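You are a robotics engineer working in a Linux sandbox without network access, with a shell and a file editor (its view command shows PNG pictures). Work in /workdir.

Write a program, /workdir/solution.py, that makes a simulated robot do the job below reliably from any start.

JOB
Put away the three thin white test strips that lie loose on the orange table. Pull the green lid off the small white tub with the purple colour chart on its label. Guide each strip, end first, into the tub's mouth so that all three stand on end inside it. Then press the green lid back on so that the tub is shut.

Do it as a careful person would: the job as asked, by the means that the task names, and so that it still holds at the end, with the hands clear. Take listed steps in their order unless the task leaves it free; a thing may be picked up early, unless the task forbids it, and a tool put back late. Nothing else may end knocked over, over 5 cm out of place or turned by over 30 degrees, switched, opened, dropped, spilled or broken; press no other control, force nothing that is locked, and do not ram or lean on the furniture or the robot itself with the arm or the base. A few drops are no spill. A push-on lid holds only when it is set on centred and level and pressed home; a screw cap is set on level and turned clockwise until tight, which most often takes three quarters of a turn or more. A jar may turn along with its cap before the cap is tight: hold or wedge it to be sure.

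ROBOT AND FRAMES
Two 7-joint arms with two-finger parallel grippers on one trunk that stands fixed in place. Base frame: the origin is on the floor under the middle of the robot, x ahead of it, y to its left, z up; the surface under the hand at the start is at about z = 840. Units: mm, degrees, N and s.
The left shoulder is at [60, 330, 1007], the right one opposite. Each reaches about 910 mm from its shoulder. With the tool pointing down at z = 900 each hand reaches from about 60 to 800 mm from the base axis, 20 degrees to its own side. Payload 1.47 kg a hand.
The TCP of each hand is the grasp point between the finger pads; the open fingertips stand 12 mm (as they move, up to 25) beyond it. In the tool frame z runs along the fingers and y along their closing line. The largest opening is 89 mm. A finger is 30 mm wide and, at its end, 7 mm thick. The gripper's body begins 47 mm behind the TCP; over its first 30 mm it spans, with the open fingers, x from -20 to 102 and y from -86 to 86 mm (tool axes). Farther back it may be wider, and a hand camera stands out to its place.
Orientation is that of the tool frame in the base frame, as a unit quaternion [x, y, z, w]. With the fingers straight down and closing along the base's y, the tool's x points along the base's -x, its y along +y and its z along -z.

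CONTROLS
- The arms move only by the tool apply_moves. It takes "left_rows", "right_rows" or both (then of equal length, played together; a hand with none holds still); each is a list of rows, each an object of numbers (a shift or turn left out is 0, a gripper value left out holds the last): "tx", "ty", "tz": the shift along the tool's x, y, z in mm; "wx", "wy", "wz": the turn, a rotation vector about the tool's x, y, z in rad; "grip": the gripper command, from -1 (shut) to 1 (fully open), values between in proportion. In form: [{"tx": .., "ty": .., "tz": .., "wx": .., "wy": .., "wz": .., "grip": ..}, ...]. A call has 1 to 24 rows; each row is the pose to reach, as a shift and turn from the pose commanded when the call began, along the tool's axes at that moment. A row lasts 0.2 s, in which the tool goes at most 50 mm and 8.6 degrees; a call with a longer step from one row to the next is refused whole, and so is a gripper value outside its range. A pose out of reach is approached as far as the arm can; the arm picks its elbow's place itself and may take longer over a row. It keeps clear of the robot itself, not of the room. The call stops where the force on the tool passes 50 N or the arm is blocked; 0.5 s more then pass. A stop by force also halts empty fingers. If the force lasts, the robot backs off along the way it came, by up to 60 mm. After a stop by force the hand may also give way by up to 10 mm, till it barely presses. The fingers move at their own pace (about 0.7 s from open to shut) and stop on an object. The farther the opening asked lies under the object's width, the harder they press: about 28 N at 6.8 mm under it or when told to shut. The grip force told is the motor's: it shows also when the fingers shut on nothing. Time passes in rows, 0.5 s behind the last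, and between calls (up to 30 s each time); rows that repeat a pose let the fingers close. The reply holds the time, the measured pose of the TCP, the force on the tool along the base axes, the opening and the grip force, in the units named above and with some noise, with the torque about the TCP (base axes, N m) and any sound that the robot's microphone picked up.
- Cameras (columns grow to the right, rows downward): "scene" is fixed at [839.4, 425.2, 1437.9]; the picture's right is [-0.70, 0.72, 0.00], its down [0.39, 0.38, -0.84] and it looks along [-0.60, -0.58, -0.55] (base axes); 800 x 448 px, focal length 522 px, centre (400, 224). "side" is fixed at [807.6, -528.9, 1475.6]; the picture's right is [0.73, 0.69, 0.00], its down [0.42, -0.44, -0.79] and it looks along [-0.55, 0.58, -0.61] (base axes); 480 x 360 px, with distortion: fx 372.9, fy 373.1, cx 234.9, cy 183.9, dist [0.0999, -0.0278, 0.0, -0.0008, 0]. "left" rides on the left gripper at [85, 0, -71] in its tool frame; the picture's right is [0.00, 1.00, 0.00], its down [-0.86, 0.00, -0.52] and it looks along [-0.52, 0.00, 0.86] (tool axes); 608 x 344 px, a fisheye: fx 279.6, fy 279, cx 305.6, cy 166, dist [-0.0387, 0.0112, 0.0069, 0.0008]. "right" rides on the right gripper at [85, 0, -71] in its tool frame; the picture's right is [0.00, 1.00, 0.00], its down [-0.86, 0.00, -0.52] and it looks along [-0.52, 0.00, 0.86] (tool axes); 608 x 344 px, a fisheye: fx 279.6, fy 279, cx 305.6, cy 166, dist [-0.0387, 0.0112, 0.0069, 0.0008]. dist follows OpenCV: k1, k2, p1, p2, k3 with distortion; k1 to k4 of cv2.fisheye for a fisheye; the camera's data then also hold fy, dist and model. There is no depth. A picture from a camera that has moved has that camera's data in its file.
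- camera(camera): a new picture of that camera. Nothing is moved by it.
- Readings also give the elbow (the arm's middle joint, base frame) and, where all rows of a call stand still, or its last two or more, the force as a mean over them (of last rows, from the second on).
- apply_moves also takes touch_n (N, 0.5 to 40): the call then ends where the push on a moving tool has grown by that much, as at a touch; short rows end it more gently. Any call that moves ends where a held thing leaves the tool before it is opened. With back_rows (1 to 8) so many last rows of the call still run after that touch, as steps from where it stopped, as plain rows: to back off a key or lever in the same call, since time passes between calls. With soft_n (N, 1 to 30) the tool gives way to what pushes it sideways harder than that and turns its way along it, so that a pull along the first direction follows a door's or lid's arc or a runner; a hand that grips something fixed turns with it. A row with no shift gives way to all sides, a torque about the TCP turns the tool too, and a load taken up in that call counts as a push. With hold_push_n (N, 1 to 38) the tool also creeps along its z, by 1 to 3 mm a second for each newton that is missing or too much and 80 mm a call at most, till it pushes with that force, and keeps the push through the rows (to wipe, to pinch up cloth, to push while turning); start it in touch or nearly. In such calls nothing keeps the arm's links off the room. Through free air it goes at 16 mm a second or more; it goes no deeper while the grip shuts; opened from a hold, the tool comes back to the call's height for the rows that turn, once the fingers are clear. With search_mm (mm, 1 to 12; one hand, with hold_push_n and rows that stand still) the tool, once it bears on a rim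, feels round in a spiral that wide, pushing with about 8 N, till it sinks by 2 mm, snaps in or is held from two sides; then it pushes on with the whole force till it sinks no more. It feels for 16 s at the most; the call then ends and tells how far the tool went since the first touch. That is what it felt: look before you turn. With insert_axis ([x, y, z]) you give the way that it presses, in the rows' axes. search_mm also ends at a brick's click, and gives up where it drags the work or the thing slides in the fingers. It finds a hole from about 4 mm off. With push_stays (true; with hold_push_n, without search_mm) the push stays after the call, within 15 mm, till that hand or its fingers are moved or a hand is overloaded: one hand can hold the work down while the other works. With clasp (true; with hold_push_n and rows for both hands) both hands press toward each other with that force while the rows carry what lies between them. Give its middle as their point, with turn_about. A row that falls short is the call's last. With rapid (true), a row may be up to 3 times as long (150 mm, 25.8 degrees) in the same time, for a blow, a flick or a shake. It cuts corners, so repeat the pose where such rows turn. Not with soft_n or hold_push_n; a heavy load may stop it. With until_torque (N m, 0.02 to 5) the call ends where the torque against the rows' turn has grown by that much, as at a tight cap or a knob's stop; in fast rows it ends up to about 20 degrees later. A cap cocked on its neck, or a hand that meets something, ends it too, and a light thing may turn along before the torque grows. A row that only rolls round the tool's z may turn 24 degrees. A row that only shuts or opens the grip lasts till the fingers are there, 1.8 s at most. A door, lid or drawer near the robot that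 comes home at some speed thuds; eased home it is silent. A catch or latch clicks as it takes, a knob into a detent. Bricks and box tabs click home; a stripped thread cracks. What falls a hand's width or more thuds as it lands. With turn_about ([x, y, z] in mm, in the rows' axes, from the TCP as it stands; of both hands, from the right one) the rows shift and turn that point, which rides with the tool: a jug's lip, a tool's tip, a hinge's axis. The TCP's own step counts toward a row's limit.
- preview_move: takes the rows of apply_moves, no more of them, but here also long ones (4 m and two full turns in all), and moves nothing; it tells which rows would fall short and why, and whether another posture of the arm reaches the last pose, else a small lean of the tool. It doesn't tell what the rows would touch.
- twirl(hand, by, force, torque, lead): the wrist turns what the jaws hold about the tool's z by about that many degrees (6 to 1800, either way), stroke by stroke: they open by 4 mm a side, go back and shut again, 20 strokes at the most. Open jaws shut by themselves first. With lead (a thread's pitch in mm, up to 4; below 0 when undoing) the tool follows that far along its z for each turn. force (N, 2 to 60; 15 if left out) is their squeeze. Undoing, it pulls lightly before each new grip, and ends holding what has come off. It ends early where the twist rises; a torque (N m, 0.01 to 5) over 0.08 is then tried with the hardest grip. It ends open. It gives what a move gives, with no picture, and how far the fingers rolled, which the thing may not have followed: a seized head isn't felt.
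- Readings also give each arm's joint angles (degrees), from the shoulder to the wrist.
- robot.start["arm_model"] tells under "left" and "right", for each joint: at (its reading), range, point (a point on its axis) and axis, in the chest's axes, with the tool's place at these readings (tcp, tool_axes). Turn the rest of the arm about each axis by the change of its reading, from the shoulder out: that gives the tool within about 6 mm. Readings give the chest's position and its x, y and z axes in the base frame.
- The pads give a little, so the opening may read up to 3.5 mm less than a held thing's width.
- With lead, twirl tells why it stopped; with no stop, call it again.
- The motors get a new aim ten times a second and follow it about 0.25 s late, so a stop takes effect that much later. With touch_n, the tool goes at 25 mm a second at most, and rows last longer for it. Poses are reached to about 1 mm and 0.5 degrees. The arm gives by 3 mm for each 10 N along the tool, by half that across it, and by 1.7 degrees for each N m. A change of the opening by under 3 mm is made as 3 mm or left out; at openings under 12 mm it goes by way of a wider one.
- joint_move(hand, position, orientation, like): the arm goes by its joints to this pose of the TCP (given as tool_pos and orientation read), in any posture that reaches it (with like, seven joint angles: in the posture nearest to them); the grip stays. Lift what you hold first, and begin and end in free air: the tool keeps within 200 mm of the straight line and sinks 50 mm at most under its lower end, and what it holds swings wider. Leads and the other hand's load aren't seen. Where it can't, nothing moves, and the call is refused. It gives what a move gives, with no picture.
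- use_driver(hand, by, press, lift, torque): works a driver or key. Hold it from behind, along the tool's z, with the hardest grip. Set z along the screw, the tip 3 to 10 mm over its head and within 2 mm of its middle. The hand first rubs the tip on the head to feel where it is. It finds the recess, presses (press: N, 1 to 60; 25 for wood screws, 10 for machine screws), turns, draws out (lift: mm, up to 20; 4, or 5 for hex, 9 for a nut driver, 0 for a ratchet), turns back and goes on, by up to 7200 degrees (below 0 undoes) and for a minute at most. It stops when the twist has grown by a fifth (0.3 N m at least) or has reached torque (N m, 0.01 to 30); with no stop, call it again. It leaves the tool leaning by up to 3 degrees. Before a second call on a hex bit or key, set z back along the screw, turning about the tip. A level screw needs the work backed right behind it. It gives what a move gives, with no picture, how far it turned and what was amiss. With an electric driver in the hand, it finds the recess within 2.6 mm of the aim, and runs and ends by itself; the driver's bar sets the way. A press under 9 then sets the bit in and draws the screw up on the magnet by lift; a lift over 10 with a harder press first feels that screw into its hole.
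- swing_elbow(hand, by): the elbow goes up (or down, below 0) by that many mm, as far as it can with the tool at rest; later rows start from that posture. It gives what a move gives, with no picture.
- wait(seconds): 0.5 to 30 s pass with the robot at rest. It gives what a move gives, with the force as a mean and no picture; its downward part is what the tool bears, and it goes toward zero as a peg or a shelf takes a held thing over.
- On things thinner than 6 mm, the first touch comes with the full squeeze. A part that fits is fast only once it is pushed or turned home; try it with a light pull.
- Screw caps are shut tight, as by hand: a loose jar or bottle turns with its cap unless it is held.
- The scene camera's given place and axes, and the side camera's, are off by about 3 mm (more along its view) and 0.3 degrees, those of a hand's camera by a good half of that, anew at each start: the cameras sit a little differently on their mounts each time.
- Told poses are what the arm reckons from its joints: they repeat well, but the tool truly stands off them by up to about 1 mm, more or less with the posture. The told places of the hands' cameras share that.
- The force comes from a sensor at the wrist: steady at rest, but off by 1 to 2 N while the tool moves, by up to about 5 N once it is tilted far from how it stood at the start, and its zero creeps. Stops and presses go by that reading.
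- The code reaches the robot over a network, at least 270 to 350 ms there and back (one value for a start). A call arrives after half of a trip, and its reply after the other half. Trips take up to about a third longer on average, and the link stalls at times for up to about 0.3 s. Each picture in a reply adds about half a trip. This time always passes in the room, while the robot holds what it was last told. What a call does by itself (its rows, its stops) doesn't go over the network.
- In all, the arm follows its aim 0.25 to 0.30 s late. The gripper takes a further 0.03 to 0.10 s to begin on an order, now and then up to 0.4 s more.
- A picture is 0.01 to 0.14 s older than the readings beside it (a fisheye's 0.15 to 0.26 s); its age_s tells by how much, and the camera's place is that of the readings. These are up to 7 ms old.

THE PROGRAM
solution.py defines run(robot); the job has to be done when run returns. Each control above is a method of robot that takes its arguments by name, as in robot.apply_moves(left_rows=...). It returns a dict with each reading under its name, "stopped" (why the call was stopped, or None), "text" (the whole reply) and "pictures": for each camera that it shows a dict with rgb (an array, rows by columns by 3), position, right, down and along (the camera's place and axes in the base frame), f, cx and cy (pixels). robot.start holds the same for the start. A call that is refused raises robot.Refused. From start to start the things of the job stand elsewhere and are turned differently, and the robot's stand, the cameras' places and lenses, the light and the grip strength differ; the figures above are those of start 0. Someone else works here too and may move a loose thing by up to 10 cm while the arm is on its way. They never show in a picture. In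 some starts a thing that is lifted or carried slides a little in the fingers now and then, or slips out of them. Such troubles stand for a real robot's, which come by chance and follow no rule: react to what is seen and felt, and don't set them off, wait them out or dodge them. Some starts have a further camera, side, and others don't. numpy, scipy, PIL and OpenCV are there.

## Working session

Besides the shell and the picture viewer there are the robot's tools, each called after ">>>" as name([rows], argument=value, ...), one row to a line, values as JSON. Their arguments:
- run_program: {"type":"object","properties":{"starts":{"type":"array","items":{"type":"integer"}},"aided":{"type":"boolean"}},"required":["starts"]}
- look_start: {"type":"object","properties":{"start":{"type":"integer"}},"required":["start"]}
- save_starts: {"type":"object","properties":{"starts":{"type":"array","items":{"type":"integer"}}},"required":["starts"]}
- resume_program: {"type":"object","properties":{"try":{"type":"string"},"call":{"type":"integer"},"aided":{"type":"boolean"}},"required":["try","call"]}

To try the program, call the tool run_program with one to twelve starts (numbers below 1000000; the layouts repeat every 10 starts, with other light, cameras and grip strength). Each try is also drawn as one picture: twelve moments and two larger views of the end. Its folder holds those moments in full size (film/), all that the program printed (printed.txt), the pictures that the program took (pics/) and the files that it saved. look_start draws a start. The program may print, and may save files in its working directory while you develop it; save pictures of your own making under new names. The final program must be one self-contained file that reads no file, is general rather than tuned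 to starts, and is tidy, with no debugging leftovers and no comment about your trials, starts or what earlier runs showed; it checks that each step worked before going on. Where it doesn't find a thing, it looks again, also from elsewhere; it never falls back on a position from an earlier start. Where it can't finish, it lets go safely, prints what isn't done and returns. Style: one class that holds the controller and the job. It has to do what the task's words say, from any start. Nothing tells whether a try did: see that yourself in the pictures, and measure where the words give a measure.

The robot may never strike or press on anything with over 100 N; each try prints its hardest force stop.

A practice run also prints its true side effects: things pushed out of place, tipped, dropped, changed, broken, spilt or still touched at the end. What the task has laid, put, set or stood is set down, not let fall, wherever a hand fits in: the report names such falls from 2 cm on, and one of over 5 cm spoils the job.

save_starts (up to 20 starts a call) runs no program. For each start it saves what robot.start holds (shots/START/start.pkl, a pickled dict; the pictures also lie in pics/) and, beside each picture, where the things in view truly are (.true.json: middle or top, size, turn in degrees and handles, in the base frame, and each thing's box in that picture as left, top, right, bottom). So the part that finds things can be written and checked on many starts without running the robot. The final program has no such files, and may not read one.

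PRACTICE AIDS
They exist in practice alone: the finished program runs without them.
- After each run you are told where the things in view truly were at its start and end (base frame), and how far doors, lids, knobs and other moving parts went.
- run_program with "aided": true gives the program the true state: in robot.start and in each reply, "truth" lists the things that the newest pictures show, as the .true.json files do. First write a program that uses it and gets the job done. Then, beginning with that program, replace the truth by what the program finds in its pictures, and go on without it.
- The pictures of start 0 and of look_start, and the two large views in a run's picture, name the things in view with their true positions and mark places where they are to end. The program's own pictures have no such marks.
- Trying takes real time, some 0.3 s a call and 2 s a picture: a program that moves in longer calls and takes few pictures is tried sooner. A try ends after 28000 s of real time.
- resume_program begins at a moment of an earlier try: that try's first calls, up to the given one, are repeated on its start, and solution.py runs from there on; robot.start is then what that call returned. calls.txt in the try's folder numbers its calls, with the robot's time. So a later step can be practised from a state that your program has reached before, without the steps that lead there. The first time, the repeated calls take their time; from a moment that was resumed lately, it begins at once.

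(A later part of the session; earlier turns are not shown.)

>>> run_program(starts=[10,11,12,13,14,15,16,17,18,19], aided=true)

```text
start 10: the program ran to its end; ended at 457 s after 203 calls; force stops 0; side effects: none; picture: runs/025_start10/film.png
truly, at the start (base frame, mm): chlorine strip tub middle [432.0, 51.0, 884.0], turned -18.0 degrees; chlorine test strip middle [464.0, 123.0, 842.0], turned -10.0 degrees; chlorine test strip middle [484.0, -117.0, 842.0], turned 170.0 degrees; chlorine test strip middle [504.0, -227.0, 842.0], turned -10.0 degrees; chlorine strip tub lid middle [432.0, 51.0, 924.0], turned -18.0 degrees; lab beaker middle [660.0, -210.0, 887.0], turned -90.0 degrees
truly, at the end (base frame, mm): chlorine strip tub middle [432.0, 51.0, 884.0], turned -18.0 degrees; chlorine test strip middle [433.0, 48.0, 878.0], turned 117.0 degrees; chlorine test strip middle [434.0, 52.0, 878.0], turned 53.0 degrees; chlorine test strip middle [438.0, 49.0, 879.0], turned 16.0 degrees; biofilm spray trigger middle [660.0, -523.0, 1065.0], turned to -0.0 degrees (shut 0.0, open 20.0); chlorine strip tub lid middle [432.0, 51.0, 924.0], turned -16.0 degrees
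truly, parts that move: biofilm spray trigger turns from 0 (shut) to 20 (open) degrees: -0 at the start, -0 to -0 on the way, -0 at the end; power key slides from 0 (shut) to 2 (open) mm: -0 at the start, -0 to -0 on the way, -0 at the end; zero key slides from 0 (shut) to 2 (open) mm: -0 at the start, -0 to -0 on the way, -0 at the end; read key slides from 0 (shut) to 2 (open) mm: -0 at the start, -0 to -0 on the way, -0 at the end; meter hood turns from 0 (shut) to 105 (open) degrees: -0 at the start, -0 to -0 on the way, -0 at the end
Setback: no strip lies where one was seen.
Done: the strips stand in the tub and it is shut.

start 11: the program ran to its end; ended at 403 s after 186 calls; force stops 0; side effects: none; picture: runs/025_start11/film.png
truly, at the start (base frame, mm): chlorine strip tub middle [377.0, 143.0, 884.0], turned 14.0 degrees; chlorine test strip middle [464.0, 173.0, 842.0], turned -10.0 degrees; chlorine test strip middle [484.0, -67.0, 842.0], turned 170.0 degrees; chlorine test strip middle [504.0, -177.0, 842.0], turned -10.0 degrees; chlorine strip tub lid middle [377.0, 143.0, 924.0], turned 14.0 degrees; lab beaker middle [660.0, -160.0, 887.0], turned -90.0 degrees; sample cell middle [662.0, -18.0, 872.0], turned -90.0 degrees; sample cell middle [674.0, -56.0, 872.0], turned -90.0 degrees; sample cell middle [650.0, 20.0, 872.0], turned -90.0 degrees
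truly, at the end (base frame, mm): chlorine strip tub middle [378.0, 143.0, 884.0], turned 14.0 degrees; chlorine test strip middle [378.0, 142.0, 878.0], turned 154.0 degrees; chlorine strip tub lid middle [378.0, 143.0, 924.0], turned 11.0 degrees; biofilm spray trigger middle [660.0, -473.0, 1065.0], turned to -0.0 degrees (shut 0.0, open 20.0); biofilm spray middle [660.0, -510.0, 975.0], turned -90.0 degrees
truly, parts that move: biofilm spray trigger turns from 0 (shut) to 20 (open) degrees: -0 at the start, -0 to -0 on the way, -0 at the end; power key slides from 0 (shut) to 2 (open) mm: -0 at the start, -0 to -0 on the way, -0 at the end; zero key slides from 0 (shut) to 2 (open) mm: -0 at the start, -0 to -0 on the way, -0 at the end; read key slides from 0 (shut) to 2 (open) mm: -0 at the start, -0 to -0 on the way, -0 at the end; meter hood turns from 0 (shut) to 105 (open) degrees: -0 at the start, -0 to -0 on the way, -0 at the end
Setback: something slipped from the right hand.
Done: the strips stand in the tub and it is shut.

start 12: the program ran to its end; ended at 480 s after 210 calls; force stops 0; side effects: none; picture: runs/025_start12/film.png
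truly, at the start (base frame, mm): chlorine strip tub middle [562.0, 255.0, 884.0], turned 66.0 degrees; chlorine test strip middle [464.0, 223.0, 842.0], turned -10.0 degrees; chlorine test strip middle [484.0, -17.0, 842.0], turned 170.0 degrees; chlorine test strip middle [504.0, -127.0, 842.0], turned -10.0 degrees; chlorine strip tub lid middle [562.0, 255.0, 924.0], turned 66.0 degrees; lab beaker middle [660.0, -110.0, 887.0], turned -90.0 degrees; scrubbing brush middle [650.0, 383.0, 882.0], turned -86.0 degrees; sample cell middle [662.0, 32.0, 872.0], turned -90.0 degrees; sample cell middle [650.0, 70.0, 872.0], turned -90.0 degrees; sample cell middle [674.0, -6.0, 872.0], turned -90.0 degrees; grout brush middle [664.0, 198.0, 848.0], turned -90.0 degrees
truly, at the end (base frame, mm): chlorine strip tub middle [563.0, 257.0, 884.0], turned 66.0 degrees; chlorine test strip middle [565.0, 256.0, 878.0], turned 168.0 degrees; chlorine test strip middle [564.0, 257.0, 878.0], turned 170.0 degrees; chlorine test strip middle [557.0, 251.0, 881.0], turned -140.0 degrees; biofilm spray trigger middle [660.0, -423.0, 1065.0], turned to -0.0 degrees (shut 0.0, open 20.0); chlorine strip tub lid middle [563.0, 257.0, 924.0], turned 61.0 degrees; biofilm spray middle [660.0, -460.0, 975.0], turned -90.0 degrees
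truly, parts that move: biofilm spray trigger turns from 0 (shut) to 20 (open) degrees: -0 at the start, -0 to -0 on the way, -0 at the end; power key slides from 0 (shut) to 2 (open) mm: -0 at the start, -0 to -0 on the way, -0 at the end; zero key slides from 0 (shut) to 2 (open) mm: -0 at the start, -0 to -0 on the way, -0 at the end; read key slides from 0 (shut) to 2 (open) mm: -0 at the start, -0 to -0 on the way, -0 at the end; meter hood turns from 0 (shut) to 105 (open) degrees: -0 at the start, -0 to -0 on the way, -0 at the end
Setback: no strip lies where one was seen.
Done: the strips stand in the tub and it is shut.

start 13: the program ran to its end; ended at 370 s after 166 calls; force stops 0; side effects: none; picture: runs/025_start13/film.png
truly, at the start (base frame, mm): chlorine strip tub middle [423.0, 147.0, 884.0], turned -121.0 degrees; chlorine test strip middle [414.0, 223.0, 842.0], turned -10.0 degrees; chlorine test strip middle [434.0, -17.0, 842.0], turned 170.0 degrees; chlorine test strip middle [454.0, -127.0, 842.0], turned -10.0 degrees; chlorine strip tub lid middle [423.0, 147.0, 924.0], turned -121.0 degrees; lab beaker middle [610.0, -110.0, 887.0], turned -90.0 degrees; sample cell middle [624.0, -6.0, 872.0], turned -90.0 degrees; sample cell middle [612.0, 32.0, 872.0], turned -90.0 degrees; sample cell middle [600.0, 70.0, 872.0], turned -90.0 degrees; power key middle [610.0, -282.0, 878.0], slid to -0.0 (shut 0.0, open 2.0); biofilm spray trigger middle [610.0, -423.0, 1065.0], turned to -0.0 degrees (shut 0.0, open 20.0); grout brush middle [614.0, 198.0, 848.0], turned -90.0 degrees; zero key middle [610.0, -310.0, 878.0], slid to -0.0 (shut 0.0, open 2.0); scrubbing brush middle [600.0, 383.0, 882.0], turned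 -86.0 degrees; read key middle [610.0, -338.0, 878.0], slid to -0.0 (shut 0.0, open 2.0)
truly, at the end (base frame, mm): chlorine strip tub middle [423.0, 148.0, 884.0], turned -120.0 degrees; chlorine test strip middle [425.0, 149.0, 878.0], turned 15.0 degrees; chlorine test strip middle [424.0, 145.0, 878.0], turned -63.0 degrees; chlorine test strip middle [423.0, 145.0, 878.0], turned -64.0 degrees; biofilm spray trigger middle [610.0, -423.0, 1065.0], turned to -0.0 degrees (shut 0.0, open 20.0); chlorine strip tub lid middle [423.0, 148.0, 924.0], turned -119.0 degrees; biofilm spray middle [610.0, -460.0, 975.0], turned -90.0 degrees; scrubbing brush middle [600.0, 383.0, 882.0], turned -86.0 degrees; read key middle [610.0, -338.0, 878.0], slid to -0.0 (shut 0.0, open 2.0); zero key middle [610.0, -310.0, 878.0], slid to -0.0 (shut 0.0, open 2.0); power key middle [610.0, -282.0, 878.0], slid to -0.0 (shut 0.0, open 2.0)
truly, parts that move: power key slides from 0 (shut) to 2 (open) mm: -0 at the start, -0 to -0 on the way, -0 at the end; biofilm spray trigger turns from 0 (shut) to 20 (open) degrees: -0 at the start, -0 to -0 on the way, -0 at the end; zero key slides from 0 (shut) to 2 (open) mm: -0 at the start, -0 to -0 on the way, -0 at the end; read key slides from 0 (shut) to 2 (open) mm: -0 at the start, -0 to -0 on the way, -0 at the end; meter hood turns from 0 (shut) to 105 (open) degrees: -0 at the start, -0 to -0 on the way, -0 at the end
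Done: the strips stand in the tub and it is shut.

start 14: the program ran to its end; ended at 371 s after 179 calls; force stops 0; side effects: none; picture: runs/025_start14/film.png
truly, at the start (base frame, mm): chlorine strip tub middle [457.0, 150.0, 884.0], turned 166.0 degrees; chlorine test strip middle [464.0, 223.0, 842.0], turned -10.0 degrees; chlorine test strip middle [484.0, -17.0, 842.0], turned 170.0 degrees; chlorine test strip middle [504.0, -127.0, 842.0], turned -10.0 degrees; chlorine strip tub lid middle [457.0, 150.0, 924.0], turned 166.0 degrees; lab beaker middle [660.0, -110.0, 887.0], turned -90.0 degrees; biofilm spray trigger middle [660.0, -423.0, 1065.0], turned to -0.0 degrees (shut 0.0, open 20.0); sample cell middle [674.0, -6.0, 872.0], turned -90.0 degrees; sample cell middle [662.0, 32.0, 872.0], turned -90.0 degrees
truly, at the end (base frame, mm): chlorine strip tub middle [458.0, 151.0, 884.0], turned 167.0 degrees; chlorine test strip middle [460.0, 151.0, 878.0], turned 21.0 degrees; chlorine test strip middle [460.0, 148.0, 878.0], turned -30.0 degrees; chlorine test strip middle [448.0, 150.0, 881.0], turned 92.0 degrees; biofilm spray trigger middle [660.0, -423.0, 1065.0], turned to -0.0 degrees (shut 0.0, open 20.0); chlorine strip tub lid middle [458.0, 151.0, 924.0], turned 169.0 degrees; biofilm spray middle [660.0, -460.0, 975.0], turned -90.0 degrees
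truly, parts that move: biofilm spray trigger turns from 0 (shut) to 20 (open) degrees: -0 at the start, -0 to -0 on the way, -0 at the end; power key slides from 0 (shut) to 2 (open) mm: -0 at the start, -0 to -0 on the way, -0 at the end; zero key slides from 0 (shut) to 2 (open) mm: -0 at the start, -0 to -0 on the way, -0 at the end; read key slides from 0 (shut) to 2 (open) mm: -0 at the start, -0 to -0 on the way, -0 at the end; meter hood turns from 0 (shut) to 105 (open) degrees: -0 at the start, -0 to -0 on the way, -0 at the end
Setback: no strip lies where one was seen.
Done: the strips stand in the tub and it is shut.

start 15: the program ran to its end; ended at 402 s after 179 calls; force stops 0; side effects: none; picture: runs/025_start15/film.png
truly, at the start (base frame, mm): chlorine strip tub middle [360.0, 186.0, 884.0], turned -45.0 degrees; chlorine test strip middle [464.0, 123.0, 842.0], turned -10.0 degrees; chlorine test strip middle [484.0, -117.0, 842.0], turned 170.0 degrees; chlorine test strip middle [504.0, -227.0, 842.0], turned -10.0 degrees; chlorine strip tub lid middle [360.0, 186.0, 924.0], turned -45.0 degrees; scrubbing brush middle [650.0, 283.0, 882.0], turned -86.0 degrees; sample cell middle [650.0, -30.0, 872.0], turned -90.0 degrees; sample cell middle [662.0, -68.0, 872.0], turned -90.0 degrees
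truly, at the end (base frame, mm): chlorine strip tub middle [360.0, 185.0, 884.0], turned -45.0 degrees; chlorine test strip middle [358.0, 187.0, 878.0], turned 150.0 degrees; chlorine test strip middle [359.0, 185.0, 878.0], turned 158.0 degrees; chlorine test strip middle [359.0, 180.0, 878.0], turned 72.0 degrees; chlorine strip tub lid middle [361.0, 185.0, 924.0], turned -45.0 degrees; biofilm spray trigger middle [660.0, -523.0, 1065.0], turned to -0.0 degrees (shut 0.0, open 20.0)
truly, parts that move: biofilm spray trigger turns from 0 (shut) to 20 (open) degrees: -0 at the start, -0 to -0 on the way, -0 at the end; power key slides from 0 (shut) to 2 (open) mm: -0 at the start, -0 to -0 on the way, -0 at the end; zero key slides from 0 (shut) to 2 (open) mm: -0 at the start, -0 to -0 on the way, -0 at the end; read key slides from 0 (shut) to 2 (open) mm: -0 at the start, -0 to -0 on the way, -0 at the end; meter hood turns from 0 (shut) to 105 (open) degrees: -0 at the start, -0 to -0 on the way, -0 at the end
Setback: no strip lies where one was seen.
Done: the strips stand in the tub and it is shut.

start 16: the program ran to its end; ended at 479 s after 226 calls; force stops 0; side effects: none; picture: runs/025_start16/film.png
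truly, at the start (base frame, mm): chlorine strip tub middle [386.0, 123.0, 884.0], turned -117.0 degrees; chlorine test strip middle [464.0, 223.0, 842.0], turned -10.0 degrees; chlorine test strip middle [484.0, -17.0, 842.0], turned 170.0 degrees; chlorine test strip middle [504.0, -127.0, 842.0], turned -10.0 degrees; chlorine strip tub lid middle [386.0, 123.0, 924.0], turned -117.0 degrees; lab beaker middle [660.0, -110.0, 887.0], turned -90.0 degrees; sample cell middle [662.0, 32.0, 872.0], turned -90.0 degrees; sample cell middle [674.0, -6.0, 872.0], turned -90.0 degrees; sample cell middle [650.0, 70.0, 872.0], turned -90.0 degrees; power key middle [660.0, -282.0, 878.0], slid to -0.0 (shut 0.0, open 2.0)
truly, at the end (base frame, mm): chlorine strip tub middle [385.0, 119.0, 884.0], turned -119.0 degrees; biofilm spray trigger middle [660.0, -423.0, 1065.0], turned to -0.0 degrees (shut 0.0, open 20.0); chlorine strip tub lid middle [386.0, 119.0, 924.0], turned -116.0 degrees; biofilm spray middle [660.0, -460.0, 975.0], turned -90.0 degrees
truly, parts that move: power key slides from 0 (shut) to 2 (open) mm: -0 at the start, -0 to -0 on the way, -0 at the end; biofilm spray trigger turns from 0 (shut) to 20 (open) degrees: -0 at the start, -0 to -0 on the way, -0 at the end; zero key slides from 0 (shut) to 2 (open) mm: -0 at the start, -0 to -0 on the way, -0 at the end; read key slides from 0 (shut) to 2 (open) mm: -0 at the start, -0 to -0 on the way, -0 at the end; meter hood turns from 0 (shut) to 105 (open) degrees: -0 at the start, -0 to -0 on the way, -0 at the end
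Setback: something slipped from the left hand.
Setback: something slipped from the right hand.
Setback: something slipped from the right hand.
Done: the strips stand in the tub and it is shut.

start 17: the program ran to its end; ended at 380 s after 167 calls; force stops 0; side effects: none; picture: runs/025_start17/film.png
truly, at the start (base frame, mm): chlorine strip tub middle [568.0, 258.0, 884.0], turned -9.0 degrees; chlorine test strip middle [464.0, 173.0, 842.0], turned -10.0 degrees; chlorine test strip middle [484.0, -67.0, 842.0], turned 170.0 degrees; chlorine test strip middle [504.0, -177.0, 842.0], turned -10.0 degrees; chlorine strip tub lid middle [568.0, 258.0, 924.0], turned -9.0 degrees
truly, at the end (base frame, mm): chlorine strip tub middle [568.0, 260.0, 884.0], turned -9.0 degrees; chlorine test strip middle [574.0, 262.0, 878.0], turned -154.0 degrees; chlorine test strip middle [574.0, 253.0, 881.0], turned -75.0 degrees; chlorine test strip middle [565.0, 256.0, 879.0], turned 49.0 degrees; biofilm spray trigger middle [660.0, -473.0, 1065.0], turned to -0.0 degrees (shut 0.0, open 20.0); chlorine strip tub lid middle [568.0, 260.0, 924.0], turned -48.0 degrees; biofilm spray middle [660.0, -510.0, 975.0], turned -90.0 degrees
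truly, parts that move: biofilm spray trigger turns from 0 (shut) to 20 (open) degrees: -0 at the start, -0 to -0 on the way, -0 at the end; power key slides from 0 (shut) to 2 (open) mm: -0 at the start, -0 to -0 on the way, -0 at the end; zero key slides from 0 (shut) to 2 (open) mm: -0 at the start, -0 to -0 on the way, -0 at the end; read key slides from 0 (shut) to 2 (open) mm: -0 at the start, -0 to -0 on the way, -0 at the end; meter hood turns from 0 (shut) to 105 (open) degrees: -0 at the start, -0 to -0 on the way, -0 at the end
Done: the strips stand in the tub and it is shut.

start 18: the program ran to its end; ended at 1422 s after 549 calls; force stops 0; side effects: none; picture: runs/025_start18/film.png
truly, at the start (base frame, mm): chlorine strip tub middle [613.0, 315.0, 884.0], turned 126.0 degrees; chlorine test strip middle [514.0, 223.0, 842.0], turned -10.0 degrees; chlorine test strip middle [534.0, -17.0, 842.0], turned 170.0 degrees; chlorine test strip middle [554.0, -127.0, 842.0], turned -10.0 degrees; chlorine strip tub lid middle [613.0, 315.0, 924.0], turned 126.0 degrees; sample cell middle [700.0, 70.0, 872.0], turned -90.0 degrees; sample cell middle [712.0, 32.0, 872.0], turned -90.0 degrees; lab beaker middle [710.0, -110.0, 887.0], turned -90.0 degrees
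truly, at the end (base frame, mm): chlorine strip tub middle [613.0, 316.0, 884.0], turned 126.0 degrees; chlorine test strip middle [391.0, -107.0, 840.0], turned 136.0 degrees; chlorine test strip middle [608.0, 324.0, 881.0], turned 24.0 degrees; biofilm spray trigger middle [710.0, -423.0, 1065.0], turned to -0.0 degrees (shut 0.0, open 20.0); chlorine strip tub lid middle [535.0, 492.0, 846.0], turned 129.0 degrees
truly, parts that move: biofilm spray trigger turns from 0 (shut) to 20 (open) degrees: -0 at the start, -0 to -0 on the way, -0 at the end; power key slides from 0 (shut) to 2 (open) mm: -0 at the start, -0 to -0 on the way, -0 at the end; zero key slides from 0 (shut) to 2 (open) mm: -0 at the start, -0 to -0 on the way, -0 at the end; read key slides from 0 (shut) to 2 (open) mm: -0 at the start, -0 to -0 on the way, -0 at the end; meter hood turns from 0 (shut) to 105 (open) degrees: -0 at the start, -0 to -0 on the way, -0 at the end
Setback: something slipped from the left hand.
Setback: no strip lies where one was seen.
Setback: the table's edge is out of sight.
Setback: the table's edge is out of sight.
Setback: the table's edge is out of sight.
Setback: the table's edge is out of sight.
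Setback: the table's edge is out of sight.
Setback: the table's edge is out of sight.
Setback: the table's edge is out of sight.
Setback: the table's edge is out of sight.
Setback: the table's edge is out of sight.
Setback: the table's edge is out of sight.
Setback: the table's edge is out of sight.
Setback: the table's edge is out of sight.
Setback: the table's edge is out of sight.
Setback: the table's edge is out of sight.
Setback: the table's edge is out of sight.
Setback: the table's edge is out of sight.
Setback: the table's edge is out of sight.
Setback: the table's edge is out of sight.
Setback: the table's edge is out of sight.
Setback: the table's edge is out of sight.
Setback: the table's edge is out of sight.
Setback: the table's edge is out of sight.
Not done: 1 of the strips may not be in the tub.
Not done: the lid is not pressed home.

start 19: the program ran to its end; ended at 371 s after 166 calls; force stops 0; side effects: none; picture: runs/025_start19/film.png
truly, at the start (base frame, mm): chlorine strip tub middle [495.0, 91.0, 884.0], turned 80.0 degrees; chlorine test strip middle [414.0, 173.0, 842.0], turned -10.0 degrees; chlorine test strip middle [434.0, -67.0, 842.0], turned 170.0 degrees; chlorine test strip middle [454.0, -177.0, 842.0], turned -10.0 degrees; chlorine strip tub lid middle [495.0, 91.0, 924.0], turned 80.0 degrees; lab beaker middle [610.0, -160.0, 887.0], turned -90.0 degrees; scrubbing brush middle [600.0, 333.0, 882.0], turned -86.0 degrees; grout brush middle [614.0, 148.0, 848.0], turned -90.0 degrees; sample cell middle [612.0, -18.0, 872.0], turned -90.0 degrees; sample cell middle [624.0, -56.0, 872.0], turned -90.0 degrees; sample cell middle [600.0, 20.0, 872.0], turned -90.0 degrees
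truly, at the end (base frame, mm): chlorine strip tub middle [496.0, 91.0, 884.0], turned 81.0 degrees; chlorine test strip middle [498.0, 91.0, 878.0], turned 0.0 degrees; chlorine test strip middle [491.0, 93.0, 879.0], turned -28.0 degrees; chlorine test strip middle [492.0, 90.0, 878.0], turned -156.0 degrees; biofilm spray trigger middle [610.0, -473.0, 1065.0], turned to -0.0 degrees (shut 0.0, open 20.0); biofilm spray middle [610.0, -510.0, 975.0], turned -90.0 degrees; scrubbing brush middle [600.0, 333.0, 882.0], turned -86.0 degrees; chlorine strip tub lid middle [496.0, 91.0, 924.0], turned 79.0 degrees; zero key middle [610.0, -360.0, 878.0], slid to -0.0 (shut 0.0, open 2.0); read key middle [610.0, -388.0, 878.0], slid to -0.0 (shut 0.0, open 2.0); power key middle [610.0, -332.0, 878.0], slid to -0.0 (shut 0.0, open 2.0)
truly, parts that move: biofilm spray trigger turns from 0 (shut) to 20 (open) degrees: -0 at the start, -0 to -0 on the way, -0 at the end; zero key slides from 0 (shut) to 2 (open) mm: -0 at the start, -0 to -0 on the way, -0 at the end; read key slides from 0 (shut) to 2 (open) mm: -0 at the start, -0 to -0 on the way, -0 at the end; power key slides from 0 (shut) to 2 (open) mm: -0 at the start, -0 to -0 on the way, -0 at the end; meter hood turns from 0 (shut) to 105 (open) degrees: -0 at the start, -0 to -0 on the way, -0 at the end
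Done: the strips stand in the tub and it is shut.
```

```bash
cd /workdir && wc -l src/* && cat runs/025_start18/log.txt | cut -c1-200 | head -120
```

```text
   50 src/00_head.py
   37 src/10_init.py
   64 src/20_geom.py
  158 src/30_plan.py
  135 src/40_motion.py
   85 src/50_vision.py
  217 src/60_find.py
  236 src/70_job.py
  286 src/80_strips.py
   74 src/90_run.py
 1342 total
6 begin park left 0.74 {} [-27. -35.   0. 110.  20. 102.  98.]
11 begin park right 0.74 {} [-27. -35.   0. 110.  20. 103.  98.]
11   pic 0 left ['p tub', [613, 315, 884], 0] ['strip', [514, 223, 842], 90] ['strip', [534, -17, 842], 90] ['strip', [554, -127, 842], 90] ['b lid', [613, 315, 924], 0]
11 camera left [ 85.1   1.8 -71.7] 0.42
11   pic 1 right
11 camera right [ 83.   -0.9 -69. ] 0.42
11   pic 2 left
11   pic 3 right
11    lid? 91.0 [611.   315.35 931.  ] 0.95
11    strip [513.99 222.12 842.5 ] 80.21 0.53 75.0 6.0 0.33 2
11    strip [ 555.52 -125.45  842.5 ] 78.69 0.45 81.0 6.25 0.27 2
11    strip [535.53 -16.02 842.5 ] 80.34 0.45 72.0 6.5 0.27 2
11    strip [382.13  97.94 842.5 ] 62.45 0.3 72.5 9.5 0.87 1
11 survey [611.   315.35 931.  ] True None 4 0
19 begin get a view left 0.08 {'bearing': -10, 'elevation': 73} [ 14.  -8.  -0. 124.  -1.  56.   4.]
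20   pic 4 left
20    strip [513.06 223.69 842.5 ] 80.41 0.8 75.5 1.75 0.03 2
26 begin park left 0.0 {} [-27. -35.   0. 110.  20. 102.  98.]
30 begin hold the tub right 5.78 {'azimuth': 30} [  52.   57.    1.   67. -133.   32.  141.]
30   pic 5 right
30    lid? 91.0 [613.35 314.85 931.  ] 0.89
32   pic 6 right
32    lid? 91.0 [611.2 312.  931. ] 0.88
35   pic 7 right
35    lid? 91.0 [613.55 315.5  931.  ] 0.91
38 holding [613.55 315.5  931.  ] 41.5 [ 0.4  0.1 -0.4]
41 begin reach the lid left 0.15 {'azimuth': 30} [  2.  17.  -0. 101.  -0.  62.  32.]
42   pic 8 left
42    lid? 91.0 [613.85 316.   931.  ] 0.89
47 lid gripped 47.3 [-0.1 -0.1  0.3]
52    reply left {'heard': 'pop'} [614.  315.9 974.7] [-0.1, 0.0, -0.1]
52 pulled 47.3 [-0.1  0.  -0.1] [ 0.5  0.1 -0.6]
52   pic 9 right ['p tub', [613, 316, 884], 0] ['b lid', [613, 315, 958], 1]
56    reply left {'stopped': 'stopped in row 10 (left hand): the held thing left the tool; the commanded pose is now the measured one'} [552.1 485.1 895.2] [0.3, -0.2, 0.5]
56 SETBACK something slipped from the left hand
62 begin park left 0.0 {} [-27. -35.   0. 110.  20. 102.  98.]
66 set down right [602.4 309.2 893.9]
74 begin park right 0.08 {} [-27. -35.   0. 110.  20. 103.  98.]
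76   pic 10 left ['b lid', [535, 492, 846], 0]
76   pic 11 right
76    lid? 91.0 [480.2 302.  931. ] 0.3
76    mouth? 12 [613.5  314.85 928.  ] 0.95
76    lid? 13.0 [533.35 491.2  853.  ] 0.58
76    strip [514.3  222.29 842.5 ] 80.49 0.52 75.5 6.0 0.26 2
76    strip [536.09 -13.9  842.5 ] 79.9 0.42 79.0 6.5 0.4 2
76    strip [ 556.04 -124.11  842.5 ] 78.94 0.39 84.0 6.25 0.32 2
76    strip [381.74  97.55 842.5 ] 61.75 0.31 70.0 9.25 0.85 1
84 begin get a view left 1.0 {'bearing': 218, 'elevation': 65} [   5.    7.   -0.   92.   -0.   81. -136.]
85   pic 12 left
85    lid? 91.0 [520.15 415.2  931.  ] 0.34
85    mouth? 12 [613.5  314.85 928.  ] 0.95
85    lid? 13.0 [536.35 489.15 853.  ] 0.76
85    strip [515.47 223.77 842.5 ] 80.57 0.6 69.5 2.25 0.04 1
85 survey [613.5  314.85 928.  ] False [536.35 489.15 853.  ] 4 0
92 begin park left 0.0 {} [-27. -35.   0. 110.  20. 102.  98.]
95 begin get a view left 0.08 {'bearing': -10, 'elevation': 73} [ 14.  -8.  -0. 124.  -1.  56.   4.]
97   pic 13 left
97    strip [513.13 224.   842.5 ] 80.71 0.85 75.0 2.5 0.07 2
102 begin park left 0.0 {} [-27. -35.   0. 110.  20. 102.  98.]
108 begin take a strip left 3.37 {'azimuth': -60} [  -2.   18.  -22.  121.   87.   77. -136.]
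110   pic 14 left
110    strip [514.81 226.94 842.5 ] 80.59 0.76 77.0 1.75 0.05 2
117 table at [508.1 185.  864.8]
129 begin get a view right 2.12 {'bearing': -100, 'elevation': 45} [  34.   28.    1.   94.   95.   42. -116.]
130   pic 15 right ['strip', [622, 299, 983], 17]
130    mouth? 20 [613.5  316.35 928.  ] 0.96
130    held? -4.9 1.5 0.7 53.0 [-67.81   0.    28.53]
136   pic 16 right ['strip', [615, 314, 899], 17]
136    foot 0.01 0.5
141    reply left {'heard': 'thud'} [ 608.4  325.2 1029.6] [0.9, 0.5, 1.2]
148 begin park left 0.0 {} [-27. -35.   0. 110.  20. 102.  98.]
156 begin park right 0.01 {} [-27. -35.   0. 110.  20. 103.  98.]
156   pic 17 left ['strip', [614, 315, 878], 18]
156   pic 18 right
156    lid? 91.0 [492.65 298.8  931.  ] 0.3
156    mouth? 12 [613.65 314.35 928.  ] 0.96
156    lid? 13.0 [533.95 490.55 853.  ] 0.62
156    strip [ 555.45 -122.04  842.5 ] 79.69 0.44 79.0 6.25 0.26 2
156    strip [535.24 -13.23 842.5 ] 79.8 0.43 78.0 6.25 0.39 2
156    strip [ 552.37 -137.87  842.5 ] 81.11 0.36 71.0 8.75 0.84 2
156    strip [381.25  97.64 842.5 ] 62.06 0.28 72.0 8.75 0.88 1
156 survey [613.65 314.35 928.  ] False [533.95 490.55 853.  ] 4 1
162 begin get a view right 0.08 {'bearing': -10, 'elevation': 73} [ 25.   6.  -0. 107.  -5.  60.  37.]
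164   pic 19 right
164    strip [ 553.2  -127.71  842.5 ] 80.63 0.7 74.0 2.75 0.11 2
164    strip [533.43 -17.17 842.5 ] 81.01 0.53 76.0 3.25 0.12 2
169 begin park right 0.0 {} [-27. -35.   0. 110.  20. 103.  98.]
172 begin take a strip right 5.88 {'azimuth': 30} [  51.   53.    0.   63. -110.   21.  118.]
175   pic 20 right
175    strip [ 554.77 -124.13  842.5 ] 80.22 0.82 76.5 1.75 0.05 2
175    strip [534.75 -13.38 842.5 ] 80.79 0.72 50.5 2.5 0.07 1
182 table at [ 548.  -166.1  865.2]
196 begin get a view left 1.62 {'bearing': 100, 'elevation': 45} [ -37.   33.   -0.   85.   59.  103. -126.]
197   pic 21 left ['strip', [630, 323, 982], 16]
197    mouth? 20 [614.3  316.65 928.  ] 0.96
197    held? -6.4 3.0 0.86 62.5 [-77.11   0.    32.47]
203   pic 22 left ['strip', [615, 314, 878], 17] ['strip', [617, 319, 898], 16]
203    foot 0.01 0.5
213 begin park left 0.0 {} [-27. -35.   0. 110.  20. 102.  98.]
215    reply right {'heard': 'thud'} [ 606.1  311.9 1029.3] [0.7, -0.4, -0.8]
220 begin park right 0.13 {} [-27. -35.   0. 110.  20. 103.  98.]
222   pic 23 left ['strip', [608, 324, 881], 21]
222   pic 24 right
222    lid? 91.0 [494.15 297.35 931.  ] 0.28
222    mouth? 12 [613.8  314.15 928.  ] 0.97
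222    lid? 13.0 [533.65 491.   853.  ] 0.58
222    strip [535.8  -13.02 842.5 ] 80.66 0.44 73.0 6.5 0.35 2
222    strip [381.7   97.04 842.5 ] 61.93 0.31 70.0 9.5 0.77 1
228 begin get a view left 1.0 {'bearing': 138, 'elevation': 65} [ -2.   7.   0.  92.  -0.  81. 136.]
230   pic 25 left
230    lid? 91.0 [494.15 297.35 931.  ] 0.28
230    mouth? 12 [614.3  315.85 928.  ] 0.99
230    lid? 13.0 [533.65 491.   853.  ] 0.58
230    strip [535.08 -19.73 842.5 ] 80.84 0.48 75.0 3.75 0.21 2
233 begin park left 0.0 {} [-27. -35.   0. 110.  20. 102.  98.]
237 begin get a view right 0.09 {'bearing': -131, 'elevation': 65} [ 49.  20.  -0. 106.   0.   4.  -0.]
238   pic 26 right
238    lid? 91.0 [526.45 407.2  931.  ] 0.34
238    mouth? 12 [614.3  315.85 928.  ] 0.99
238    lid? 13.0 [537.   487.35 853.  ] 0.75
```

```bash
cd /workdir && cat src/00_head.py src/10_init.py src/20_geom.py src/30_plan.py
```

```text
"""Put three loose test strips into their tub and shut it again.

One hand holds the tub from the side while the other pulls the lid off and lays
it down. Each strip is pinched at one end from above, swung upright and lowered
into the tub while the other hand's camera watches. The lid is then set back on
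the held tub and pressed home. Lengths are in mm, forces in N, and a pose is a
(position, rotation matrix) pair in the base frame.
"""
import itertools

import cv2
import numpy as np
from scipy import ndimage
from scipy.spatial.distance import cdist
from scipy.spatial.transform import Rotation
from scipy.stats import siegelslopes

HANDS = ("left", "right")
OTHER = {"left": "right", "right": "left"}
SIDE = {"left": 1, "right": -1}
UP = np.array([0.0, 0.0, 1.0])

TABLE_Z = 840.0
STRIP_LENGTH, STRIP_WIDTH, STRIP_COUNT = 75.0, 5.0, 3
TUB_RADIUS, TUB_HEIGHT = 21.0, 88.0
LID_RADIUS, LID_HEIGHT = 23.7, 13.0
SHUT_HEIGHT = 91.0

FULL_OPENING = 89.0
FINGER_TIP = 25.0          # how far the shut fingers reach beyond the TCP
FINGER_HALF = 15.0         # half the width of a finger
CAMERA_PLACE, CAMERA_TILT = np.array([85.0, 0.0, -71.0]), 31.0
BITE = 10.0                # length of strip between the pads
STRIP_TIP = np.array([BITE - STRIP_LENGTH - FINGER_HALF, 0.0, FINGER_TIP - 4])
OVERHANG = 24.0            # length of a flat strip that is slid over the table's edge
SLIDE_LOOK = 80.0          # fingertips over a strip that is looked at between slides
WIDE = 70.0                # opening that passes the tub or the lid
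LID_GRIP = 10.5            # TCP over the top of a held lid
LID_CARRY = 135.0          # TCP over the table while the lid is carried
TRAVEL_HEIGHT = 220.0      # TCP over the table, for moves by the joints

MOST_STEPS = 26

MAP_MIDDLE, MAP_SPANS, MAP_CELL = (550.0, 0.0), (400.0, 660.0), 2.0
LOW_CLUTTER, TALL_CLUTTER = 100.0, 280.0   # likely and possible heights of other things


class StripJob:
    """The controller of the two arms, and the job."""

    def __init__(self, robot):
        self.robot = robot
        self.state = robot.start
        self.troubles = RuntimeError, robot.Refused
        self.arms = {hand: self.read_arm_model(hand) for hand in HANDS}
        self.commanded = {hand: self.pose(hand) for hand in HANDS}
        self.mount = {hand: CAMERA_PLACE for hand in HANDS}
        self.parked = {hand: False for hand in HANDS}
        self.way_back = {hand: [] for hand in HANDS}   # to where a load is set down
        self.way_out = {hand: [] for hand in HANDS}    # from there into free air
        self.begun, self.failed = [], []               # the plans of this step, and of failed ones
        self.heard = ""

        self.table = TABLE_Z
        self.cells = self.plane_grid(MAP_MIDDLE, MAP_SPANS, MAP_CELL)
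        self.bare = np.zeros(self.cells.shape[:2], bool)
        self.to_edge = self.to_clutter = np.zeros(self.bare.shape)
        self.edge = self.outward = None                # a point of the near edge, its normal
        self.tub = None
        self.lid = None                                # its place while it lies on the table
        self.covered = self.shut = True
        self.strips = []
        self.dismissed = []                            # places where no strip could be had
        self.inside = 0

    def note(self, *a):  # DEV
        with np.printoptions(precision=2, suppress=True, linewidth=200):  # DEV
            print("%.0f" % self.state["time_s"], *[round(float(x), 2) if isinstance(x, (float, np.floating)) else x for x in a], file=open("log.txt", "a"))  # DEV
    # DEV
    def dump(self, hand, reply):  # DEV
        import pickle  # DEV
        self.n_dump = getattr(self, "n_dump", -1) + 1  # DEV
        pickle.dump(dict(hand=hand, pic=reply["pictures"][hand], truth=reply.get("truth"), state={k: v for k, v in self.state.items() if k != "pictures"}, shift=dict(self.mount), table=self.table, tub=self.tub, lid=self.lid), open("s%03d.pkl" % self.n_dump, "wb"))  # DEV
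        seen = self.__dict__.setdefault("seen", set())  # DEV
        new = [str([o["name"][-5:], o["centre"], o["tilt"]]).replace(".0", "") for o in reply.get("truth", []) if "chlorine" in o["name"]]  # DEV
        self.note("  pic", self.n_dump, hand, *[t for t in new if t not in seen]); seen.update(new)  # DEV
    # DEV
    # -------------------------------------------------------------- geometry

    @staticmethod
    def heading(azimuth):
        """The level unit vector at an azimuth in degrees."""
        a = np.radians(azimuth)
        return np.stack([np.cos(a), np.sin(a), 0 * a], axis=-1)

    @staticmethod
    def azimuth(vector):
        return np.degrees(np.arctan2(vector[..., 1], vector[..., 0]))

    @classmethod
    def aim(cls, azimuth, dip=90.0):
        """Fingers along an azimuth with the camera on top, then dipped."""
        d = np.radians(dip)
        z = cls.heading(azimuth) * np.cos(d) - UP * np.sin(d)
        y = cls.heading(azimuth - 90)
        return np.column_stack([np.cross(y, z), y, z])

    @staticmethod
    def lattice(spans, step):
        """All shifts within +-spans on a regular grid, as rows."""
        axes = [np.arange(-round(s / step), round(s / step) + 1) * step for s in spans]
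        return np.stack(np.meshgrid(*axes), axis=-1).reshape(-1, len(spans))

    def over(self, point, height):
        """The point straight over another, at a height above the table."""
        return np.array([point[0], point[1], self.table + height])

    @staticmethod
    def gap(a, b):
        """Level distance between points."""
        return np.linalg.norm(np.asarray(a)[..., :2] - np.asarray(b)[..., :2], axis=-1)

    @staticmethod
    def plane_grid(middle, spans, cell, z=0.0):
        """Points of a level grid; rows run along x and columns along y."""
        x, y = np.meshgrid(*(m + np.arange(-s, s + 1e-6, cell) for m, s in zip(middle, spans)),
                           indexing="ij")
        return np.stack([x, y, np.full_like(x, z)], axis=-1)

    @staticmethod
    def between(first, last, shares):
        """Poses at the given shares of the straight way between two poses."""
        turn = Rotation.from_matrix(first[1].T @ last[1]).as_rotvec()
        return [(first[0] + s * (last[0] - first[0]),
                 first[1] @ Rotation.from_rotvec(s * turn).as_matrix()) for s in shares]

    def subdivide(self, way, step, turn):
        """A way with poses put in, so that none is farther than this from the next."""
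        poses = way[:1]
        for first, last in zip(way, way[1:]):
            distance, angle = self.apart(first, last)
            count = int(max(distance / step, angle / turn)) + 1
            poses += self.between(first, last, np.arange(1, count + 1) / count)
        return poses

    @staticmethod
    def apart(first, last):
        """Distance and angle in degrees between two poses."""
        return (np.linalg.norm(last[0] - first[0]),
                np.degrees(Rotation.from_matrix(first[1].T @ last[1]).magnitude()))

    # -------------------------------------------------------------- planning

    def read_arm_model(self, hand):
        start = self.robot.start
        model, chest = start["arm_model"][hand], np.array(start["chest axes"])
        places = np.array([*model["point"], model["tcp"]]) @ chest + start["chest position"]
        axes = np.array(model["axis"]) @ chest
        tool_axes = Rotation.from_matrix((model["tool_axes"] @ chest).T).as_matrix()
        limits = np.array(model["range"], float) + [5, -5]
        limits[3] = 30, 170      # the elbow neither stretched nor folded right up
        return dict(at=np.radians(model["at"]), limits=np.radians(limits), points=places[:-1],
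                    axes=axes / np.linalg.norm(axes, axis=1, keepdims=True),
                    tool=(places[-1], tool_axes))

    def forward(self, hand, joints):
        """Tool positions and rotations, joint points and axes for rows of angles."""
        arm = self.arms[hand]
        turn, shift, points, axes = np.tile(np.eye(3), (len(joints), 1, 1)), 0.0, [], []
        for point, axis, angle in zip(arm["points"], arm["axes"], (joints - arm["at"]).T):
            points.append(turn @ point + shift)
            axes.append(turn @ axis)
            turn = turn @ Rotation.from_rotvec(angle[:, None] * axis).as_matrix()
            shift = points[-1] - turn @ point
        return (turn @ arm["tool"][0] + shift, turn @ arm["tool"][1],
                np.stack(points, axis=1), np.stack(axes, axis=1))

    def inverse(self, hand, positions, rotations, joints, steps, free=1.0):
        """Damped least-squares steps towards poses: the angles, and which got there."""
        for _ in range(steps):
            tool, turn, points, axes = self.forward(hand, joints)
            twist = Rotation.from_matrix(rotations @ turn.transpose(0, 2, 1)).as_rotvec()
            error = np.hstack([(positions - tool) / 300, twist])
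            levers = np.cross(axes, tool[:, None] - points) / 300
            jacobian = np.concatenate([levers, axes], axis=2).transpose(0, 2, 1) * free
            across = jacobian.transpose(0, 2, 1)
            change = across @ np.linalg.solve(jacobian @ across + 1e-3 * np.eye(6), error[..., None])
            change = change[..., 0] / np.maximum(1, np.abs(change).max(axis=1) / 0.4)
            joints = np.clip(joints + change, *self.arms[hand]["limits"].T)
        return joints, np.linalg.norm(error, axis=1) < 0.004

    def balls(self, hand, joints):
        """Centres and radii of balls that enclose the hand (the first four) and the arm."""
        tool, turn, points, _ = self.forward(hand, joints)
        on_hand = np.array([[0, 0, 0], [0, 0, -65], [0, 0, -125], [94, 0, -80], [0, 0, -190],
                            [0, 0, -250]])
        centres = [tool + turn @ offset for offset in on_hand]
        for first, last in ((4, 3), (3, 1)):
            centres += list(np.linspace(points[:, first], points[:, last], 5, endpoint=False))
        return np.stack(centres, axis=1), np.array([45, 70, 60, 30, 45, 50] + [60] * 10)

    @staticmethod
    def hand_points(opening):
        """Points on the hand, in the tool frame."""
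        boxes = [(-15, 15, opening / 2 + 12, -15, 22), (-14, 14, 52 + 0.39 * opening, -85, -30),
                 (-21, 34, 52, -77, -44), (-30, 37, 52, -155, -80), (-57, -30, 18, -117, -80),
                 (74, 114, 14, -98, -64)]
        points = []
        for x0, x1, half, z0, z1 in boxes:
            points += itertools.product((x0, x1), np.linspace(-half, half, int(half / 9) + 2),
                                        np.linspace(z0, z1, int((z1 - z0) / 25) + 2))
        return np.array(points)

    def map_value(self, chart, points):
        index = np.rint((points[..., :2] - self.cells[0, 0, :2]) / MAP_CELL).astype(int)
        index = np.clip(index, 0, np.array(chart.shape) - 1)
        return chart[index[..., 0], index[..., 1]]

    def obstacles(self, but=None):
        """Upright cylinders (place, radius, height) round the strips, the tub and the lid."""
        things = dict(tub=(self.tub, LID_RADIUS if self.covered else TUB_RADIUS, SHUT_HEIGHT),
                      lid=(self.lid, LID_RADIUS, LID_HEIGHT))
        return [thing for name, thing in things.items() if name != but and thing[0] is not None] + [
            (strip["centre"] + s * self.heading(strip["azimuth"]), 6, STRIP_WIDTH)
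            for strip in self.strips for s in (-32, -16, 0, 16, 32)]

    def clutter_cost(self, points, radii=0.0):
        """Cost of the nearness of a row of balls to the other things on the table."""
        aside = self.map_value(self.to_clutter, points) - radii
        above = points[..., 2] - radii - self.table
        return sum(weight * np.maximum(0, 1 - np.maximum(aside, above - height) / 35) ** 2
                   for height, weight in ((LOW_CLUTTER, 8), (TALL_CLUTTER, 0.1))).max(axis=-1)

    def crowding(self, way, opening, but=None, load=()):
        """Cost of the hand's nearness to things along a way; infinite if it touches."""
        poses = self.subdivide(way, 20, 20)
        shape = np.vstack([self.hand_points(opening), *load])
        points = np.concatenate([position + shape @ rotation.T for position, rotation in poses])
        height = points[:, 2] - self.table
        room = min([np.maximum(self.gap(points, place) - radius, height - top).min()
                    for place, radius, top in self.obstacles(but)], default=100.0)
        return np.inf if room < 2 else 3 * max(0, 1 - room / 20) + self.clutter_cost(points)

    def entry(self, hand, pose):
        """The pose in free air, well within reach, from which a low pose is approached."""
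        shoulder = self.arms[hand]["points"][0]
        share = min(1.0, (780 + 200 * pose[1][2, 2]) / self.gap(pose[0], shoulder))
        height = max(TRAVEL_HEIGHT, pose[0][2] - self.table)
        return self.over(shoulder + share * (pose[0] - shoulder), height), pose[1]

    def plan(self, hand, options, from_here=False):
        """Rank options by how well the arm can follow them, leaving out those it can't.

        An option is a dict with a "way" (equally many poses in each) and a "cost".
        It comes back with the hand, the joint angles along it and the full cost.
        """
        options = [option for option in options if np.isfinite(option["cost"])]
        if not options:
            return []
        arm = self.arms[hand]
        ways = [o["way"][:1] + [pose for first, last in zip(o["way"], o["way"][1:])
                                for pose in self.between(first, last, (1 / 3, 2 / 3, 1))]
                for o in options]
        seeds = [self.joints(hand)] if from_here else [
            [0, 0.2, 0, 1.9, twist, bend, roll] for roll in (-2, 0, 2)
            for twist, bend in ((0, 1), (0, -0.7), (2, 1), (-2, 1))]
        index = np.repeat(np.arange(len(options)), len(seeds))
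        positions = np.array([[p for p, _ in way] for way in ways])[index]
        rotations = np.array([[r for _, r in way] for way in ways])[index]
        joints = np.tile(np.array(seeds, float), (len(options), 1))
        if not from_here:
            bearing = self.azimuth(positions[:, 0] - arm["points"][0])
            joints[:, 0] = np.radians(bearing) * arm["axes"][0, 2]
            joints, _ = self.inverse(hand, positions[:, 0], rotations[:, 0], joints, 30,
                                     free=np.arange(7) != 2)
        track, lowest, clutter, good = [], np.inf, 0.0, True
        for on_the_way in np.linspace(self.joints(hand), joints, 5)[1:-1]:
            clutter = np.maximum(clutter, self.clutter_cost(*self.balls(hand, on_the_way)))
        for k in range(positions.shape[1]):
            joints, reached = self.inverse(hand, positions[:, k], rotations[:, k], joints, 5)
            centres, radii = self.balls(hand, joints)
            lowest = np.minimum(lowest, (centres[..., 2] - radii)[:, 5:].min(axis=1) - self.table)
            clutter = np.maximum(clutter, self.clutter_cost(centres[:, 4:], radii[4:]))
            good &= reached
            track.append(joints)
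        track = np.stack(track, axis=1)
        margin = np.minimum(track - arm["limits"][:, 0], arm["limits"][:, 1] - track).min(axis=1)
        swing = np.abs(np.diff(track, axis=1)).max(axis=2)
        good &= (lowest > 10) & (swing.max(axis=1) < 0.7) & (margin.min(axis=1) > 0.01)
        strain = (4 * (np.maximum(0, 1 - margin / 0.45) ** 2).sum(axis=1) + 0.4 * swing.sum(axis=1)
                  + 3 * np.maximum(0, 1 - lowest / LOW_CLUTTER) ** 2 + clutter)
        plans = {}
        for k in sorted(np.flatnonzero(good), key=lambda k: strain[k]):
            option = options[index[k]]
            plans.setdefault(index[k], dict(option, hand=hand, track=track[k],
                                            cost=option["cost"] + strain[k]))
        return sorted(plans.values(), key=lambda plan: plan["cost"])

    def arm_gap(self, first, second, meet=None):
        """The least room between two planned ways; the hands may meet over one place."""
        (a, radii), (b, _) = (self.balls(p["hand"], p["track"]) for p in (first, second))
        room = cdist(a.reshape(-1, 3), b.reshape(-1, 3)).reshape(a.shape[:2] + b.shape[:2])
        room = room.min(axis=0) - radii[:, None, None] - radii
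        if meet is not None:
            beyond = (b[:, 0] - meet) @ self.heading(first["azimuth"]) > -15
            facing = (b[:, 3] - b[:, 0]) @ self.heading(first["azimuth"]) > 88
            room[:4, beyond & facing, :4] = np.inf
        return room.min()
```

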